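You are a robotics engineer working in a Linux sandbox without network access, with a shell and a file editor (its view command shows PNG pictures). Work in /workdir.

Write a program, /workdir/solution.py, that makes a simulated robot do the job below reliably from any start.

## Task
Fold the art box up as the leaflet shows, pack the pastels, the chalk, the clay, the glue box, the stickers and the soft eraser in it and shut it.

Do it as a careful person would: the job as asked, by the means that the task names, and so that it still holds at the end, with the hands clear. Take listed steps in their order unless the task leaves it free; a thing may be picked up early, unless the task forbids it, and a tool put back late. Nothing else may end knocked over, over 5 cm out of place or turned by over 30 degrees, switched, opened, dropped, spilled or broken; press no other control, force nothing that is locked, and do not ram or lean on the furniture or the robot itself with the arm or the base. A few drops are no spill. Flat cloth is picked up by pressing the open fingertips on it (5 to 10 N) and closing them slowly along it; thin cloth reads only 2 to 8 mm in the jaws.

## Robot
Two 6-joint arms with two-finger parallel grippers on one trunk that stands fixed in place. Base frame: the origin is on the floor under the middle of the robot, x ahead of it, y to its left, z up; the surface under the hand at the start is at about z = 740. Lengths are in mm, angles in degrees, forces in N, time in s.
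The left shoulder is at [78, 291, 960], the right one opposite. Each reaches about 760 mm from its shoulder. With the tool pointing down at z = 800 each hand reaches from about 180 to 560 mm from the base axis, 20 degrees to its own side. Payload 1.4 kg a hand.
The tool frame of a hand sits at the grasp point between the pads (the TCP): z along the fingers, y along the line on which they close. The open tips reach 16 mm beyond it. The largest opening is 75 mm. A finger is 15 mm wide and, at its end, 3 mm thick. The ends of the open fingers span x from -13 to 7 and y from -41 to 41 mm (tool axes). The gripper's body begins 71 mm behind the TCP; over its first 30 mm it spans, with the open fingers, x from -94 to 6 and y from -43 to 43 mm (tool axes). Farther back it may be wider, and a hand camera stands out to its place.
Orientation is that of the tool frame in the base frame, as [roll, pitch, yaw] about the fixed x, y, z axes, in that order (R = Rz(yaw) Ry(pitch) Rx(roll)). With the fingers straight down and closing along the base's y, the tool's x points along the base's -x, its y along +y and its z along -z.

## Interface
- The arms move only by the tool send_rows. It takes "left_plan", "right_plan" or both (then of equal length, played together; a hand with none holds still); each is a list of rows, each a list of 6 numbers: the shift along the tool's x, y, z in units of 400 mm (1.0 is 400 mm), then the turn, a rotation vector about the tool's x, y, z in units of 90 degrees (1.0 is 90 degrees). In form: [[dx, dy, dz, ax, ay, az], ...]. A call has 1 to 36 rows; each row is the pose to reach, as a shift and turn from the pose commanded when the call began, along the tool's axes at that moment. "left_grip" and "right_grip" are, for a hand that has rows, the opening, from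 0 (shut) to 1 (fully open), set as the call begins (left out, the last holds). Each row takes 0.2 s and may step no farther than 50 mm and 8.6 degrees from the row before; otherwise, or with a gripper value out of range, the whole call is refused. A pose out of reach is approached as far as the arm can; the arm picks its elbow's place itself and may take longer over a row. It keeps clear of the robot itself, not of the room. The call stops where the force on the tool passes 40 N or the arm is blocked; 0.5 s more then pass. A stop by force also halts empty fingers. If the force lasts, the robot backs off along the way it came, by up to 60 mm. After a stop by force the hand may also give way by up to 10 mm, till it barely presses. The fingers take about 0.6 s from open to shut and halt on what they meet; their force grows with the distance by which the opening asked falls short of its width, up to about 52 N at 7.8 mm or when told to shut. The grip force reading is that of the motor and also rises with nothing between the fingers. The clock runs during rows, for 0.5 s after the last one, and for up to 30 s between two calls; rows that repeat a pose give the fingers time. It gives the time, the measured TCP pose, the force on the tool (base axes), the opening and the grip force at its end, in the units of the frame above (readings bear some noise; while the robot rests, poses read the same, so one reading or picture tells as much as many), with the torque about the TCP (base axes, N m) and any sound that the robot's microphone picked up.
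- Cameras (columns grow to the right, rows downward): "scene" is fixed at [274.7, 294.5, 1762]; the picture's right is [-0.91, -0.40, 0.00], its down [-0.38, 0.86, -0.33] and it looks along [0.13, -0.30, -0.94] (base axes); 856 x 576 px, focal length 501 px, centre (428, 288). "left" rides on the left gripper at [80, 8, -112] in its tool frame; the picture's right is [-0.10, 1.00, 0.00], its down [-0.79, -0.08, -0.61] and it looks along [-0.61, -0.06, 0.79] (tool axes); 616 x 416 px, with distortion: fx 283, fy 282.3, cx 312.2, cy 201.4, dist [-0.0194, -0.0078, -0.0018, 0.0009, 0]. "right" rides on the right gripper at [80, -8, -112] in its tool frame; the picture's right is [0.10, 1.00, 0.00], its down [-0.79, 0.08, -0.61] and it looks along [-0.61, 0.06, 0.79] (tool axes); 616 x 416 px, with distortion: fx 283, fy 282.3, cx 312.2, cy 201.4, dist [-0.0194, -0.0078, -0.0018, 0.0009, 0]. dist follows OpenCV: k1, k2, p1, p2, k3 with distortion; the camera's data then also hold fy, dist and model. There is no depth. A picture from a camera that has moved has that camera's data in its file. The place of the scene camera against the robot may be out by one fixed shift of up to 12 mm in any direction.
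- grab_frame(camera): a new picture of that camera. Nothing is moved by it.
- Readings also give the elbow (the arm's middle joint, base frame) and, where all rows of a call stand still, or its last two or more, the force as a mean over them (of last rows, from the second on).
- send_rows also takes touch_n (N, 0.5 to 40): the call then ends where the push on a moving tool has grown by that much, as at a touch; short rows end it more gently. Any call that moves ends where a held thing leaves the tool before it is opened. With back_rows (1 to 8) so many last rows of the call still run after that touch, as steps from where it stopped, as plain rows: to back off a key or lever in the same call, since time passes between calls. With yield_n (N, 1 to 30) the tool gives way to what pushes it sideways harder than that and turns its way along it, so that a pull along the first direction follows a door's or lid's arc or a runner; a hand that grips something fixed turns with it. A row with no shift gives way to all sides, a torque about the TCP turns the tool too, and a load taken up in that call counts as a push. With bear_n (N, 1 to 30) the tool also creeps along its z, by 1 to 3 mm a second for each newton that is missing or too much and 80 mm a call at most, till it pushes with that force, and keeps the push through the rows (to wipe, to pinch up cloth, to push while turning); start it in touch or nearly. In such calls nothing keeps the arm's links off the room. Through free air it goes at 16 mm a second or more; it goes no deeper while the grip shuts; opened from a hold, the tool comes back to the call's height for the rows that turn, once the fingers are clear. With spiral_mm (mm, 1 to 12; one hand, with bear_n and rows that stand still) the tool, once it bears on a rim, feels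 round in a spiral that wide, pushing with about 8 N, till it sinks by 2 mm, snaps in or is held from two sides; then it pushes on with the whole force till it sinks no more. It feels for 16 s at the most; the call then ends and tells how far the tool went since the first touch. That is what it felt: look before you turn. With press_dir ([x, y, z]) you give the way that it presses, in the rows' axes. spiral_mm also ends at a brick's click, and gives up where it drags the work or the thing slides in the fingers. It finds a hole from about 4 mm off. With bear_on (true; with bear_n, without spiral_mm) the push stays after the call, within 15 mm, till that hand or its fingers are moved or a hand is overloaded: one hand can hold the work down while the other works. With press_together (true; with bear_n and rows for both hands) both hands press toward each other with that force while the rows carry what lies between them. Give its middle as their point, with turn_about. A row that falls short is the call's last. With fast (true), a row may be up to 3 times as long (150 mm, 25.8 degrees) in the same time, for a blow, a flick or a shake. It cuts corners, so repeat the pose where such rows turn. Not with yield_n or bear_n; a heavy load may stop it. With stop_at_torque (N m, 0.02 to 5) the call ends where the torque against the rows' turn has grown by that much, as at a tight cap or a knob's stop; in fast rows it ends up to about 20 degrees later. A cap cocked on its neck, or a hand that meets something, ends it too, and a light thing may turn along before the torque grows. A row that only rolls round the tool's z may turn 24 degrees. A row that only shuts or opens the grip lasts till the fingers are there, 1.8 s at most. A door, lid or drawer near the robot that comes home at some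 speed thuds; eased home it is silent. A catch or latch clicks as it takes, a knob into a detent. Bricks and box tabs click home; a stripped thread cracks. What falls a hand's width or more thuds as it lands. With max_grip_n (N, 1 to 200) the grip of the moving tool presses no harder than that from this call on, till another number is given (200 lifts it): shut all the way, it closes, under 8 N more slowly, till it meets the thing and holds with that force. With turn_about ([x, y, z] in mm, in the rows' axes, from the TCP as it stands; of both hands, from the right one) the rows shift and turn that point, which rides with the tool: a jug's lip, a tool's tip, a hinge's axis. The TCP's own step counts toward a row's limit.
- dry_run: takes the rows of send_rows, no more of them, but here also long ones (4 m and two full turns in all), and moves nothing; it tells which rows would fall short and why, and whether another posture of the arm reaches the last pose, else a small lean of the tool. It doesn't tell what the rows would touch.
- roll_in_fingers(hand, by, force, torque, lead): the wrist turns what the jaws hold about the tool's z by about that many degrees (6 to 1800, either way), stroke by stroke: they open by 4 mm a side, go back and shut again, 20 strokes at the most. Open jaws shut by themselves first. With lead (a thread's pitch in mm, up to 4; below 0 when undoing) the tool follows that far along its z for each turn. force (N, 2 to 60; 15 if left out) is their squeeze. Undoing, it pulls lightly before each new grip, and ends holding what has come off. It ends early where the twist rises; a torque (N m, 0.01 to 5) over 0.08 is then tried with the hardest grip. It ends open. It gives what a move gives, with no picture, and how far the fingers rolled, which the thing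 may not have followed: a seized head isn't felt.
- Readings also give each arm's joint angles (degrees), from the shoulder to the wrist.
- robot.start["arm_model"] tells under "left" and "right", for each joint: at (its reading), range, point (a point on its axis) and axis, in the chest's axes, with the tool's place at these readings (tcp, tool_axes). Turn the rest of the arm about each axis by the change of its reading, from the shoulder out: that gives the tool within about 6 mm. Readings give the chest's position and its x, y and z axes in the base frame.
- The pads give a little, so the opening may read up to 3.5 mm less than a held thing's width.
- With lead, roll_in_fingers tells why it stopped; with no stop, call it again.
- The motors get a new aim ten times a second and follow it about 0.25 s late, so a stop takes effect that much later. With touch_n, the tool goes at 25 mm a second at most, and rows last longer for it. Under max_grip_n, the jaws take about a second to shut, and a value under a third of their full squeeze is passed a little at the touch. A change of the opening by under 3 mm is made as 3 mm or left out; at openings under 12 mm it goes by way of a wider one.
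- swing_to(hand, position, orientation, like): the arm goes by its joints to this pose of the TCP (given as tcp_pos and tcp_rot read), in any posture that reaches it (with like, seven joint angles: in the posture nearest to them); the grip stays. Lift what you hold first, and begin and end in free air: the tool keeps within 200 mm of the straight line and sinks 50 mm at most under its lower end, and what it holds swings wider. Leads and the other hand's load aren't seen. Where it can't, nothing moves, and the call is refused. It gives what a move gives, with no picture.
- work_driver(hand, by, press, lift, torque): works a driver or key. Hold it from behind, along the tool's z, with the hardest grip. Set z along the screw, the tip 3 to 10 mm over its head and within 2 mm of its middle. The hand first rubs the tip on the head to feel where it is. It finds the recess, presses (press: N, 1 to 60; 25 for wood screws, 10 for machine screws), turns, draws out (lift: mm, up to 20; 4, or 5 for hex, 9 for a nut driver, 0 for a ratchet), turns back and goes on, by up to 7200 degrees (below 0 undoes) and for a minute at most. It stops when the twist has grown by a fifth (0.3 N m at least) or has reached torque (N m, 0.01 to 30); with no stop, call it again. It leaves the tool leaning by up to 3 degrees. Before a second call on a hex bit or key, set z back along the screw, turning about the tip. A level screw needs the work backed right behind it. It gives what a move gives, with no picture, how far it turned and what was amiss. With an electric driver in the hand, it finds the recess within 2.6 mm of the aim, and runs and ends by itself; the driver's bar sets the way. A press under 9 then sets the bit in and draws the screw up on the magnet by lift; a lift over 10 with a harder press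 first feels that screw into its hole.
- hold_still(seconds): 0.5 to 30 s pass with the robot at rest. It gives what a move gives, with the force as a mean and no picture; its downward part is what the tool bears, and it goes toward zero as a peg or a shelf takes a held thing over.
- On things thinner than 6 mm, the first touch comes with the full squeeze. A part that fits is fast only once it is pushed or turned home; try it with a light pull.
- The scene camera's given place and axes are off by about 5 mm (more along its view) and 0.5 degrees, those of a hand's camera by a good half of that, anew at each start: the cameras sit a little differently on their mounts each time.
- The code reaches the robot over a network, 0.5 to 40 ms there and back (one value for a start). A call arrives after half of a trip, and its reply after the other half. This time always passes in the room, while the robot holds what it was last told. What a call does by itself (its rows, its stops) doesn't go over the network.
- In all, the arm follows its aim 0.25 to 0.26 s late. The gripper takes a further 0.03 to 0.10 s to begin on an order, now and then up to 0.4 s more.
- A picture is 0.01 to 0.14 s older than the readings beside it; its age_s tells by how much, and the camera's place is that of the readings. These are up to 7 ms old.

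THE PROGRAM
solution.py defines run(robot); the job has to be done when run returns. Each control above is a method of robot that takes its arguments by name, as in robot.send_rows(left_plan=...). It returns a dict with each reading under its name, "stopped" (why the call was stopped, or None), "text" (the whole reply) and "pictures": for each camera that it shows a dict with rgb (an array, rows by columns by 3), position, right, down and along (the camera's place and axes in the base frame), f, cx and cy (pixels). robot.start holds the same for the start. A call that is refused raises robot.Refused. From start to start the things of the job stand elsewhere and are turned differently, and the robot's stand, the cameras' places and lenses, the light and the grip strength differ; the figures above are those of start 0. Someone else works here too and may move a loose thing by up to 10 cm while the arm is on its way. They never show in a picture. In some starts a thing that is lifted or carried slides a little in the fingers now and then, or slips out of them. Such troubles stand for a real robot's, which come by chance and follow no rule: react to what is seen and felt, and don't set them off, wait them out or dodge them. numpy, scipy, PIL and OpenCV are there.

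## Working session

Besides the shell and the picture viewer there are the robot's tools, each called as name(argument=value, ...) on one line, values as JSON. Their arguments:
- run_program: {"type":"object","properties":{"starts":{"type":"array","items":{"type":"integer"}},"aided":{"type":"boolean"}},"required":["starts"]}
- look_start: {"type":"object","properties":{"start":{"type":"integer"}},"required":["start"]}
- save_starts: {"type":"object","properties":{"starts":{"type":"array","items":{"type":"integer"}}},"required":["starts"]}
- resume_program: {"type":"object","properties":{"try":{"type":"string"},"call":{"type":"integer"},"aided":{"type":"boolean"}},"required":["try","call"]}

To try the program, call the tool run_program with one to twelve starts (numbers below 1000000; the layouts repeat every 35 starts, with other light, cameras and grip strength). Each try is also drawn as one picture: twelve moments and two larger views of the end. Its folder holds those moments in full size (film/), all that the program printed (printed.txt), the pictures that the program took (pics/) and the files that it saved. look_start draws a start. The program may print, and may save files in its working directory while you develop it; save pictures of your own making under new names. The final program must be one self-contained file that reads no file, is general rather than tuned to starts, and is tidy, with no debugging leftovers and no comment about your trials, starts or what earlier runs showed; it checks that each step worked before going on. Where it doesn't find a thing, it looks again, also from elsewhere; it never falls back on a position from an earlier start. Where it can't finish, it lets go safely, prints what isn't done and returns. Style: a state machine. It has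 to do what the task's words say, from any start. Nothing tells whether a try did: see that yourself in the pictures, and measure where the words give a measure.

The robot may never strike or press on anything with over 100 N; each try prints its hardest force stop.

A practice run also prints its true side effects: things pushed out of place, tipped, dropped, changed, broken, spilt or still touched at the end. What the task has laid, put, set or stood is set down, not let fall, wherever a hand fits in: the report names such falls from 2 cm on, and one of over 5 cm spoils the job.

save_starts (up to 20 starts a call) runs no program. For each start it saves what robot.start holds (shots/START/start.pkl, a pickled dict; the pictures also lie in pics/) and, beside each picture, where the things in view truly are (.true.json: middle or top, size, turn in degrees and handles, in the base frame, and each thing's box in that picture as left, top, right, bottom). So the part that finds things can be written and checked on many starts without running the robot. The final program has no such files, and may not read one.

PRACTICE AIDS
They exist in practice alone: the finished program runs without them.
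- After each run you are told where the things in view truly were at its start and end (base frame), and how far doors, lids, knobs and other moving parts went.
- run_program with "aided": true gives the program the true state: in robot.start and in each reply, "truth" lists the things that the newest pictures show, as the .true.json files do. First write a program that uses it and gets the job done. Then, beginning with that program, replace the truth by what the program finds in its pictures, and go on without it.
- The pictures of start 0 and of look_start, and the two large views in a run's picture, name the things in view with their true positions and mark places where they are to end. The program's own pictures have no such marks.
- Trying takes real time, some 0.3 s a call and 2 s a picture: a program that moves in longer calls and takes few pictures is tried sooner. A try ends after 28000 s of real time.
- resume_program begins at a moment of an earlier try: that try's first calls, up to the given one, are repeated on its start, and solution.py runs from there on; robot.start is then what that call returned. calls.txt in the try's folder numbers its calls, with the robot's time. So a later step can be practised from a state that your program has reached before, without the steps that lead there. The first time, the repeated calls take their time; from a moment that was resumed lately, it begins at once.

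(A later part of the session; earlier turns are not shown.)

```bash
cd /workdir; ls; ls runs | tail -20; wc -l src/*.py; df -h . | tail -1
```

```text
bak
dev
pics
runs
shots
solution.py
src
start0
075_start2126
075_start2129
075_start2130
075_start2131
075_start2132
075_start2133
076_start2107
077_start2118
078_start2206
078_start2209
078_start2210
078_start2212
078_start2214
078_start2215
078_start2216
078_start2221
078_start2224
078_start2226
078_start2244
078_start2247
   147 src/a_math.py
   133 src/b_arm.py
    96 src/c_box.py
   140 src/d_view.py
   232 src/e_track.py
   223 src/e_where.py
   257 src/f_body.py
   324 src/h_moves.py
   229 src/i_survey.py
   514 src/j_work.py
   503 src/k_job.py
  2798 total
/dev/vda        252G   30G   53G  36% /
```

```bash
cd /workdir; cat src/k_job.py
```

```text
# ---------------------------------------------------------------- the job

WORK_PLACE, PACKING_PLACE = on_table(408, -50, -20), on_table(380, -20, 10)  # where both arms reach best
NEARLY = np.array([30, 7])  # how near the blank has to be drawn to a place

# what each thing is to lie on, or where it is to lie in the box (x, y, yaw)
PACKING = {'pastels': (-35, 30, 0), 'chalk': 'pastels', 'clay': (-35, -35, 0), 'glue box': (49, 0, 90),
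           'stickers': 'glue box', 'soft eraser': 'clay'}

SIDES = dict(near=(0, 110), far=(0, 110))
FRONT_EARS = dict(far_front_ear=(-60, 120), near_front_ear=(-60, 120))
BACK_EARS = dict(near_back_ear=(-60, 120), far_back_ear=(-60, 120))
FRONT = dict(front=(0, 95), top=(0, 90), inner=(0, 100))
LID = dict(back=(0, 92), lid=(0, 95), flap=(-10, 110), near_wing=(0, 110), far_wing=(0, 110))

# For each state: how often it may be entered, the state to go on with after trouble in it, the creases that
# have to be measured again then, and what is left undone if the job ends in it.
State = namedtuple('State', 'patience fallback creases undone')
UNFOLDED, UNSHUT = 'the box is not folded up, nothing is packed and it is not shut', 'the box is not shut'
STATES = {
    'survey': State(4, 'survey', {}, UNFOLDED),
    'plan_work': State(5, 'plan_work', {}, UNFOLDED),
    'drag_blank': State(14, 'plan_work', {}, UNFOLDED),
    'hook_side': State(5, 'drag_blank', SIDES, UNFOLDED),
    'carry_blank': State(5, 'drag_blank', SIDES, UNFOLDED),
    'raise_sides': State(10, 'raise_sides', SIDES, UNFOLDED),
    'front_ears': State(16, 'front_ears', FRONT_EARS, UNFOLDED),
    'raise_front': State(6, 'front_ears', {'front': (0, 80), **FRONT_EARS}, UNFOLDED),
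    'roll_front': State(4, 'roll_front', FRONT, UNFOLDED),
    'lock_front': State(4, 'roll_front', FRONT, UNFOLDED),
    'back_ears': State(10, 'back_ears', BACK_EARS, UNFOLDED),
    'raise_lid': State(4, 'raise_lid', LID, UNFOLDED),
    'fold_wings': State(20, 'fold_wings', LID, UNFOLDED),
    'fold_flap': State(8, 'fold_flap', LID, UNFOLDED),
    'set_box': State(6, 'set_box', LID, UNSHUT),
    'pack': State(24, 'pack', {}, UNSHUT),
    'lower_lid': State(4, 'fold_wings', LID, UNSHUT),
    'tuck_flap': State(4, 'check_lid', LID, UNSHUT),
    'press_lid': State(4, 'check_lid', LID, UNSHUT),
    'check_lid': State(10, 'check_lid', LID, UNSHUT),
    'recover': State(20, None, {}, None),
}


class Job(Mover):
    """The job as a state machine: each state is a method that gives the name of the next."""
    stops = None  # the places to which the blank is still to be drawn; it is hooked at the last
    place = along = None  # where the tray is made, and where its front wall is hooked
    filled = False  # whether all things are packed
    closing = None  # the left hand's path for shutting the lid

    def __init__(self, robot):
        super().__init__(robot)
        self.visits, self.working = Counter(), 'survey'

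    def step(self, state):
        """Runs a state and gives the next one, or None at the end."""
        self.visits[state] += 1
        self.working = self.working if state == 'recover' else state
        if self.visits[state] > STATES[state].patience:
            return self.give_up()
        try:
            return getattr(self, state)()
        except (Trouble, self.robot.Refused) as trouble:
            print(f'{state}: {trouble}')
            return 'recover'

    def free_hands(self):
        self.hold, self.pressing = None, False
        loads = [self.let_go(arm) for arm in (self.right, self.left)]
        for arm in (self.right, self.left, self.right):
            with contextlib.suppress(NoWay):
                self.rest(arm)
        return [load.name for load in loads if load]

    def recover(self):
        """Frees the hands after trouble and looks how things stand."""
        state, dropped = STATES[self.working], self.free_hands()
        if self.working == 'survey':
            self.reset(1)
            return 'survey'
        try:
            self.look(2.5 * ON_TABLE, **state.creases)
        except Lost:
            self.seek_box()
            self.look(2.5 * ON_TABLE, **state.creases)
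        if state.creases:
            self.inspect(self.left if self.locked else self.right, **state.creases)
        for name in dropped:
            self.find_again(name, looks=2)
        return state.fallback

    def give_up(self):
        with contextlib.suppress(Trouble, self.robot.Refused):
            self.free_hands()
        print(f'Not done: {STATES[self.working].undone}.')
        if STATES[self.working].undone == UNSHUT and self.unpacked():
            print(f'Not packed: {", ".join(self.unpacked())}.')

    def in_the_way(self, floors, margin=14):
        """The things that the box would meet in these places."""
        rim = rim_of(placed(self.box))[::3]
        rim = np.vstack([app(floor, rim) for floor in floors])
        return [name for name in THINGS if name in self.blocks and self.blocks[name].room(rim, 0).min() < margin]

    def passing(self, stops):
        """The places through which the blank passes on its way by some stops."""
        return [blend(a, b, part) for a, b in zip([self.box.floor] + stops, stops) for part in np.linspace(0, 1, 7)[1:]]

    def can_drag(self, stops):
        there = copy.copy(self)
        with contextlib.suppress(NoWay):
            for stop in stops:
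                for _ in range(3):
                    if (gap(there.box.floor, stop) > NEARLY).any():
                        there.box = there.box.but(there.plan_drag(stop)[0][-1])
            return (gap(there.box.floor, stops[-1]) <= NEARLY).all()
        return False

    def plan_stops(self, start):
        """The stops on the blank's way to where it is hooked, with a detour if that spares moving a thing."""
        here, rim = self.box.floor, rim_of(placed(self.box))[::3]
        detours = [pose(blend(here, start, 0.5)[:3, 3] + [x, y, 0], blend(here, start, turn)[:3, :3])
                   for x, y in itertools.product(range(-100, 101, 25), range(-120, 121, 40)) for turn in (0.25, 0.5, 0.75, 1)]
        detours = [T for T in detours if self.table.depth(app(T, [0, 50, 0])) > 50 and self.table.room(app(T, rim), 0).min() > 10]

        def cost(stops):
            met = [self.blocks[name] for margin in (5, 22) for name in self.in_the_way(self.passing(stops), margin)]
            bother = sum(60 + min(stretch(arm, block.pose[:3, 3]) for arm in (self.left, self.right)) for block in met)
            return bother + sum(120 + gap(a, b) @ [1, 3] for a, b in zip([here] + stops, stops))

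        routes = sorted([[start]] + [[T, start] for T in detours], key=cost)
        return next((stops for stops in routes[:8] if len(stops) == 1 or self.can_drag(stops)), [start])

    def work_places(self, along):
        """The places for making the tray, with the front wall hooked there: (worth, place, things in the way, along)."""
        table, choices = self.table, tray_ways(along)
        places = np.array([on_table(*p) for p in itertools.product(range(370, 476, 15), range(-194, 63, 16), range(-40, 1, 5))])
        slack = self.left.solve(places[:, None] @ np.array(carry_path(np.eye(4), np.eye(4))))[1].min(1)
        for ways in choices:
            places, slack = places[slack > 2], slack[slack > 2]
            slack = np.minimum(slack, np.max([self.right.solve(places[:, None] @ poses_of(way.path))[1].min(1) for way in ways], 0))
        rim = rim_of(placed(self.box))[::3]
        for place, worth in zip(places[slack > 2], np.minimum(slack[slack > 2], 7)):
            dragged = np.vstack([app(blend(self.box.floor, place, part), rim) for part in (0.25, 0.5, 0.75, 1)])
            room = min(table.room(dragged[-len(rim):], -10).min(),
                       table.depth(app(place, [(-10, -87, 0), (-10, 87, 0), (along - 20, -215, 0)])).min())
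            overhang = max(-table.depth(app(place, [(-101, -87, 0), (-101, 87, 0)])).min(), 0)
            if room > 12:
                rooms = {name: block.room(dragged, 0).min() for name, block in self.blocks.items() if name in THINGS}
                crowded = {name for name in rooms if rooms[name] < 22}.union(self.cramping(place, along))
                room = min([room, 36] + [rooms[name] for name in rooms if name not in crowded])
                tight = max(270 - app(place, [-101, -87, 0])[0], 0) + max(45 - table.depth(app(place, [0, 84, 0])), 0) / 2
                worth += room / 6 - overhang / 10 - tight / 2 - along / 30 - gap(place, WORK_PLACE) @ [0.04, 0.2] - 4 * len(crowded)
                yield worth, place, crowded, along

    def cramping(self, place, along):
        """The things that would be in the right hand's way as it makes the tray at a place."""
        low = low_sweep(along)
        return [name for name in THINGS if name in self.blocks and self.blocks[name].room(app(place, low[:, :3]), low[:, 3]).min() < 14]

    def plan_work(self):
        """Chooses where the blank is to be hooked and where the tray is to be made, and clears that place."""
        for arm in (self.left, self.right):
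            self.rest(arm)
            self.grip(arm, OPEN)
        places = sorted((option for along in FRONT_HOOKS for option in self.work_places(along)), key=lambda option: -option[0])
        for worth, self.place, crowded, self.along in places[:120]:
            cleared = copy.copy(self)
            cleared.box = self.box.but(self.place)
            cleared.blocks = {name: block for name, block in self.blocks.items() if name not in crowded}
            if all(cleared.best_way(self.right, ways) for ways in tray_ways(self.along)[::-1]):
                starts = [(shift, pose(shift * self.table.pose[:3, 0]) @ self.place) for shift in range(-36, 49, 12)]
                ease, start = max(((cleared.hooking(start, 23) - abs(shift) / 8, start) for shift, start in starts), key=lambda pair: pair[0])
                if ease > -np.inf:
                    self.stops = self.plan_stops(start)
                    names = [name for name in THINGS if name in self.in_the_way(self.passing(self.stops), 22) + self.cramping(self.place, self.along)]
                    self.log('work', round(worth, 1), self.place[:2, 3], round(yaw_of(self.place)), [(*T[:2, 3].round().astype(int).tolist(), round(yaw_of(T))) for T in self.stops], crowded, names, self.along)
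                    self.clear_away(names)
                    return 'drag_blank'
        raise Trouble('there is no room to fold the box')

    def clear_away(self, names, floors=()):
        """Puts things aside, out of the box's way through these places and to its work place."""
        floors = [self.box.floor, *floors, *self.passing(self.stops), self.place, self.place @ pose([0, -70, 0])]
        boxes = [self.box.but(floor) for floor in floors]
        while names:
            name, *names = sorted(names, key=lambda name: not self.plan_move(name, self.free_spots(name, boxes)))
            self.park(name, boxes)

    def off_edge(self, point, margin):
        """Whether a fingertip that hooks card at a point comes down well on the table or else well beside it."""
        return abs(self.table.depth(point) - 5) > margin

    def hooking(self, floor, margin):
        """How easily the hands can take the blank up where its floor is and carry it to the work place; -inf if not at all."""
        there = copy.copy(self)
        there.box = self.box.but(floor)
        if (self.off_edge(app(floor, SIDE_EDGE[:3, 3]), margin) and there.room_for(there.box) > -8
                and there.margin(self.left, carry_path(floor, self.place), 20, skip=[*PANELS, 'partner']).min() > 2):
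            return (there.best_way(self.right, far_press_ways()) or [-np.inf])[0]
        return -np.inf

    def creased(self):
        """Whether both sides stand far enough off the table for a finger to raise them."""
        return self.box.angles['far'] > 8 and self.box.angles['near'] > 40

    def drag_blank(self):
        """Draws the flat blank to where it is to be hooked."""
        for arm in (self.left, self.right):
            self.rest(arm)
        self.look(2.5 * ON_TABLE)
        if self.creased():
            return 'raise_sides'
        if (gap(self.box.floor, self.stops[-1]) < NEARLY).all() and self.hooking(self.box.floor, 11) > -np.inf:
            self.stops = self.stops[-1:]
            return 'hook_side'
        if len(self.stops) > 1 and (gap(self.box.floor, self.stops[0]) < NEARLY).all():
            self.stops.pop(0)
        floors, poses = self.plan_drag(self.stops[0])
        self.log('drag', len(floors), len(poses), floors[-1][:2, 3].round(), round(yaw_of(floors[-1])))
        if self.in_the_way(floors[1:], 5):
            self.clear_away(self.in_the_way(floors[1:], 5), floors)
        else:
            self.drag_box(floors, poses, min(7 + self.visits['drag_blank'], 12))
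        return 'drag_blank'

    def hook_side(self):
        """The right hand holds the far side down; the left takes the near side and turns the blank up, which creases both."""
        left, right = self.left, self.right
        self.hold_down(right, self.choose(right, far_press_ways()).path, 0)
        if self.box.angles['near'] < 50:
            self.hook(left, SIDE_HOOK)
            self.go({left: left.pose @ CENTRING}, {left: 0}, stride=5, wait=4, max_grip_n=200)
        else:
            self.slip_over(left, self.box['near'] @ SIDE_GRIP)
            self.grip(left, 0, max_grip_n=200)
            self.follow(left, [Box(about_far(turn), {'near': angle})['near'] @ SIDE_GRIP for turn, angle in ((10, 48), (23, 26))], stride=10)
        self.rep('side', left)
        if left.opening < 1:
            raise Trouble('the near side is not in the jaws')
        grip = inv(self.box.floor) @ left.pose
        self.follow(left, [turned_up(grip, turn) for turn in (7, 14, 21, 27)], wait=1)
        self.follow(left, [turned_up(grip, turn) for turn in (21, 14, 9)])
        self.lift_off(right, 30)
        flat = self.box.but(far=22, near=25)
        self.box = flat.but(flat.floor @ about_far(30))
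        self.rest(right)
        self.box = flat
        return 'carry_blank'

    def carry_blank(self):
        """Sets the blank down in its place and folds the near side over."""
        left, ends = self.left, (self.box.floor, self.place @ pose([-9, 0, 0]))
        path = carry_path(*ends)
        self.go({left: path[0]})
        self.go({left: path[1:5] + [up(path[5], 20)]}, turn=5)
        self.go({left: path[5]}, stride=4, wait=1)
        self.rep('landed', left)
        path = carry_path(*ends, np.clip(left.pose[2, 3] - path[5][2, 3] - 4, 0, 15))
        self.go({left: path[6:9]}, wait=1)
        self.go({left: path[9:-1]}, wait=1)
        self.grip(left, 30, 4)
        self.box = self.box.but(self.place, near=60, far=18)
        self.go({left: path[-1]})
        self.approach(left, FLOOR_PRESS, OPEN)
        self.inspect(self.right, 2.5 * ON_TABLE, near=(30, 90), far=(0, 40))
        return 'raise_sides' if self.creased() else 'drag_blank'

    def raise_sides(self):
        self.hold_floor(self.place)
        side = next((side for side in ('far', 'near') if self.box.angles[side] < 80), None)
        if side is None:
            return 'front_ears'
        way, back = side_push_paths(self.box, side)
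        self.approach(self.right, way, 40)
        self.follow(self.right, way[1], wait=1)
        self.follow(self.right, way[2:], stride=8, wait=2)
        self.follow(self.right, back, stride=8)
        self.box = self.box.but(**{side: 89, side + '_front_ear': -38, side + '_back_ear': -38})
        self.inspect(self.right, **{side: (20, 110), side + '_front_ear': (-60, 10)})
        return 'raise_sides'

    def front_ears(self):
        self.hold_floor(self.place)
        ear = next((ear for ear in ('far_front_ear', 'near_front_ear') if self.box.angles[ear] < 72), None)
        if ear is None:
            return 'raise_front'
        self.fold(self.right, ear, ear_ways(self.box, ear), dwell=30)
        self.inspect(self.right, **{ear: (-40, 120)})
        return 'front_ears'

    def raise_front(self):
        self.hold_floor(self.place)
        paths = [front_hook_path(along) for along in sorted((-30, *FRONT_HOOKS), key=lambda along: abs(along - self.along))
                 if self.off_edge(app(self.box.floor, [along - 5, -203, 0]), 12)]
        paths = [path for path in paths if self.margin(self.right, self.box.floor @ poses_of(path), HOOK_OPENING).min() > 0]
        path = paths[(self.visits['raise_front'] - 1) % len(paths)] if paths else front_hook_path(self.along)
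        self.hook(self.right, path)
        self.follow(self.right, [pose(shift) @ path[-1].pose for shift in ([0, -25, 0], [0, -50, 40])], stride=10)
        self.box = self.box.but(front=44)
        self.inspect(self.right, front=(0, 80))
        return 'roll_front' if self.box.angles['front'] > 25 else 'raise_front'

    def roll_front(self):
        self.hold_floor(self.place)
        right, paths = self.right, roll_paths(self.box)
        self.approach(right, paths[0][0], 60)
        self.follow(right, paths[0][0][1])
        self.follow(right, paths[0][0][2:], stride=10)
        for path, opening in paths[1:]:
            self.follow(right, path, opening, stride=8)
        return 'lock_front'

    def lock_front(self):
        """Squeezes the inner wall upright, so that its tabs find their slots, and presses them home."""
        right, self.heard = self.right, ''
        self.follow(right, [clamp_step(29, -13, 3, -78), clamp_step(29, -5, 3, -81)], 0, turn=2, wait=2, max_grip_n=200)
        self.follow(right, clamp_step(29), 0, turn=3, wait=4, max_grip_n=6)
        self.follow(right, clamp_step(36, 0, 14), stride=6, wait=1)
        self.rep('slid', right)
        y = app(inv(self.box.floor) @ right.pose, TIP)[1] + 1
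        self.follow(right, [clamp_step(30, y=y - 1), clamp_step(-12, y=y)], 16, wait=1, max_grip_n=200)
        self.follow(right, clamp_step(-10, y=y), 0, wait=3)
        self.follow(right, [clamp_step(-2, 0, force, y) for force in (4, 25)], stride=8, wait=2)
        self.rep('pressed', right)
        self.follow(right, [clamp_step(-2, y=y), clamp_step(-50, y=y)])
        self.box = self.box.but(front=90, top=85, inner=95, near=90, far=90, near_front_ear=90, far_front_ear=90)
        if 'click' not in self.heard:
            raise Trouble('the tabs have not clicked home')
        self.locked = True
        return 'back_ears'

    def back_ears(self):
        self.hold_front()
        ear = next((ear for ear in ('near_back_ear', 'far_back_ear') if self.box.angles[ear] < 75), None)
        if ear is None:
            return 'raise_lid'
        self.sweep(self.left, self.choose(self.left, sweep_ways(self.box, ear)))
        self.box = self.box.but(**{ear: 92})
        self.inspect(self.left, **{ear: (-40, 120)})
        return 'back_ears'

    def raise_lid(self):
        self.hold_front()
        box = placed(self.box).but(back=0)
        courses = [(-abs(flap) / 10, course(box.but(tilted(box.floor, 14), back=-3), dict(back=92, flap=flap), dict(back=30, flap=0), box.floor))
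                   for flap in (0, -10, 10)]
        self.fold(self.left, 'flap', [fold_way('flap', grip, *c) for grip in FLAP_GRIPS for c in courses])
        self.inspect(self.left, back=(0, 60))
        return 'fold_wings' if self.box.angles['back'] > 15 else 'raise_lid'

    def fold_wings(self):
        self.hold_front()
        wing = next((wing for wing in ('near_wing', 'far_wing') if self.box.angles[wing] < 81), None)
        if wing is None:
            return 'fold_flap'
        box, way = placed(self.box), 1 if wing == 'far_wing' else -1
        grips = [pinch(36, 48 * way, slant * way, camera) for slant in (45, 60, 80) for camera in (1, -1)]
        courses = [(end / 10 - 6 * (end < 157) - abs(last - 40) / 10,
                    course(box, {'back': last, 'flap': -12 * (end > 150), wing: end}, {'back': 30, 'flap': 0, wing: let_go_at(end)}))
                   for last in (25, 47, 70) for end in ((157, 110, 90) if box.angles[wing] < 40 else (157, 152))]
        self.fold(self.left, wing, [fold_way(wing, grip, *c) for grip in grips for c in courses], dwell=30)
        self.inspect(self.left, back=(5, 60), **{wing: (0, 110)})
        return 'fold_wings'

    def fold_flap(self):
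        self.hold_front()
        courses = [((end - 150) / 3 + last / 10, course(placed(self.box), dict(back=last, flap=end), dict(back=30, flap=let_go_at(end))))
                   for end in (150, 140, 130, 120) for last in (10, 20, 35)]
        self.fold(self.left, 'flap', [fold_way('flap', grip, *c) for grip in FLAP_GRIPS for c in courses])
        self.inspect(self.left, back=(5, 60), flap=(0, 110))
        return 'set_box' if self.box.angles['flap'] > 55 else 'fold_flap'

    def set_box(self):
        """Slides the box to where both hands reach into it and it can be shut."""
        if self.filled:
            return 'lower_lid'
        self.hold_front()
        self.choose(self.left, closing_ways(self.box), PACKING_PLACE)
        return 'pack'

    def slots(self, name):
        """The places (worth, pose) in the box for a thing: its own, or if that is taken any that is free."""
        block, slot, floor = self.blocks[name], PACKING[name], self.box.floor @ pose([0, 0, CARD / 2])
        others = {key: other for key, other in self.blocks.items() if key != name and key in THINGS}
        tops = {key: other.pose @ pose([0, 0, other.size[2] / 2]) for key, other in others.items()
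                if self.packed(key) and lies_flat(other, self.things(but=key))}
        own = [tops[slot]] if slot in tops else [] if slot in THINGS else [floor @ pose([*slot[:2], 0], Rz(slot[2]))]
        spare = [floor @ pose([x, y, 0], Rz(yaw)) for x, y, yaw in itertools.product(range(-70, 71, 10), range(-50, 61, 10), (0, 90))]
        for bases, clearance in ((own, 3), ([*tops.values(), *spare], 12), ([*tops.values(), *spare], 3)):
            laid = [Block(base @ pose([0, 0, block.size[2] / 2]), block.size) for base in bases]
            free = [spot.pose for spot in laid if self.inside(spot) and all(
                other.room(spot.outline(), 0).min() > (3 if other.top() < spot.bottom() + 2 else clearance) for other in others.values())]
            if free:
                break
        return [(0, T @ pose(R=Rz(yaw))) for T in free[::len(free) // 30 + 1] for yaw in range(0, 360, 90 if name == 'stickers' else 180)]

    def inside(self, block):
        """Whether a thing lies in the box, under its rim and clear of where the wings and the flap go."""
        corners = app(inv(self.box.floor), block.corners())
        return ((corners > [-94, -74, -5]) & (corners < [94, 87, 49])).all()

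    def packed(self, name):
        """Whether a thing is in the box; one that lies aslant has to be well down in it."""
        block = self.blocks.get(name)
        return block is not None and self.inside(block) and (lies_flat(block, self.things(but=name)) or block.top() < TABLE + 36)

    def unpacked(self):
        return [] if self.filled else [name for name in PACKING if not self.packed(name)]

    def pack(self):
        """Packs one thing: if there is one, one that can be picked up as it lies."""
        self.release_front()
        self.look()
        for name in THINGS.keys() - self.blocks.keys():
            with contextlib.suppress(Trouble):
                self.find_again(name)
        names = [name for name in self.unpacked() if name in self.blocks]
        if not self.unpacked():
            self.filled, self.blocks = True, {'table': self.table}
            return 'lower_lid'
        if not names:
            return self.give_up()
        options = [(name, self.slots(name)) for name in names if PACKING[name] not in names]
        for name, slots in sorted(options, key=lambda option: not self.plan_move(*option)):
            if self.move_thing(name, slots):
                return 'pack'
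        self.park(names[self.visits['pack'] % len(names)], [self.box])
        return 'pack'

    def lower_lid(self):
        """Pushes the lid over till its wings are in the box and its flap lies on the right hand's inner finger."""
        left, right, raised = self.left, self.right, 2 + len(LID_RAISING)
        self.rest(left)
        self.hold_front()
        self.closing = path = self.choose(left, closing_ways(self.box)).path
        self.approach(left, path, 0)
        self.follow(left, path[1], wait=1)
        self.follow(left, path[2:raised], stride=12, wait=20)
        self.grip(right, HORN_OPENING)
        self.hold, horn = None, horn_step(HORN_LEANS[0], 8, 1.5, 5)
        self.follow(right, [clamp_step(12), horn_step(HORN_LEANS[0], 6), horn], stride=8, wait=1)
        self.follow_both(path[raised:raised + len(LID_LOWERING)], horn, stride=8, wait=1)
        self.box = self.box.but(back=90, lid=62)
        self.look(back=(60, 92), lid=(20, 95))
        if self.box.angles['lid'] < 54:
            raise Trouble('the lid does not come down')
        return 'tuck_flap'

    def tuck_flap(self):
        """Stands the shoehorn up, so that the flap slides down it into the box as the lid is pushed on."""
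        self.follow(self.right, [horn_step(lean) for lean in HORN_LEANS], turn=4, wait=1)
        self.follow(self.left, self.closing[-1 - len(LID_TUCKING):-1], stride=5, wait=2)
        self.box = self.box.but(lid=82, flap=100)
        self.look(lid=(45, 95))
        self.rep('tucked', self.left)
        if self.box.angles['lid'] < 74:
            raise Trouble('the flap does not go in')
        return 'press_lid'

    def press_lid(self):
        """Draws the shoehorn out and presses the lid home."""
        left, (far, steep) = self.left, HORN_LEANS
        T, out = inv(self.box.floor) @ left.pose, horn_step(far).pose
        home = up(T, 55 - app(T, TIP)[2])
        self.follow_both(Step(up(T, -8), (0, 0, -7)), [horn_step((far + steep) / 2), out, out @ pose([0, 0, -35])],
                         {self.right: HORN_OPENING + 5}, stride=8, turn=6)
        self.rep('out', left)
        self.follow(left, Step(home, (0, 0, -9)), stride=6, wait=25)
        self.rep('pressed', left)
        self.box = self.box.but(lid=90, flap=90)
        self.follow(left, [home, up(home, 15)], stride=3)
        self.lift_off(left)
        return 'check_lid'

    def check_lid(self):
        """Looks whether the lid stays shut with the hands clear, and presses it again if it stands ajar."""
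        self.inspect((self.left, self.right)[self.visits['check_lid'] % 2], back=(0, 92), lid=(0, 100))
        for arm in (self.right, self.left):
            self.rest(arm)
        ajar = 180 - self.box.angles['back'] - self.box.angles['lid']
        if ajar < 4:
            print('The box is folded up, packed and shut.')
            return None
        if ajar > 17:
            self.inspect(self.left, **LID)
            return 'fold_wings'
        spot = app(self.box.but(back=88, lid=94)['lid'], [130, 0, -CARD / 2])
        options = [(arm, pokes(arm, [spot], *stance)[0]) for stance in STANCES for arm in (self.left, self.right)]
        arm, T = max(options, key=lambda option: min(self.margin(option[0], [option[1], up(option[1], 60)], 0).min(), 10))
        self.travel(arm, up(T, 60), 0)
        self.go({arm: [up(T, 30), T, Step(T, 12 * DOWN)]}, stride=5, wait=25)
        self.go({arm: [T, up(T, 15), up(T, 60)]}, stride=3)
        return 'check_lid'


def run(robot):
    job, state = Job(robot), 'survey'
    while state:
        state = job.step(state)
```

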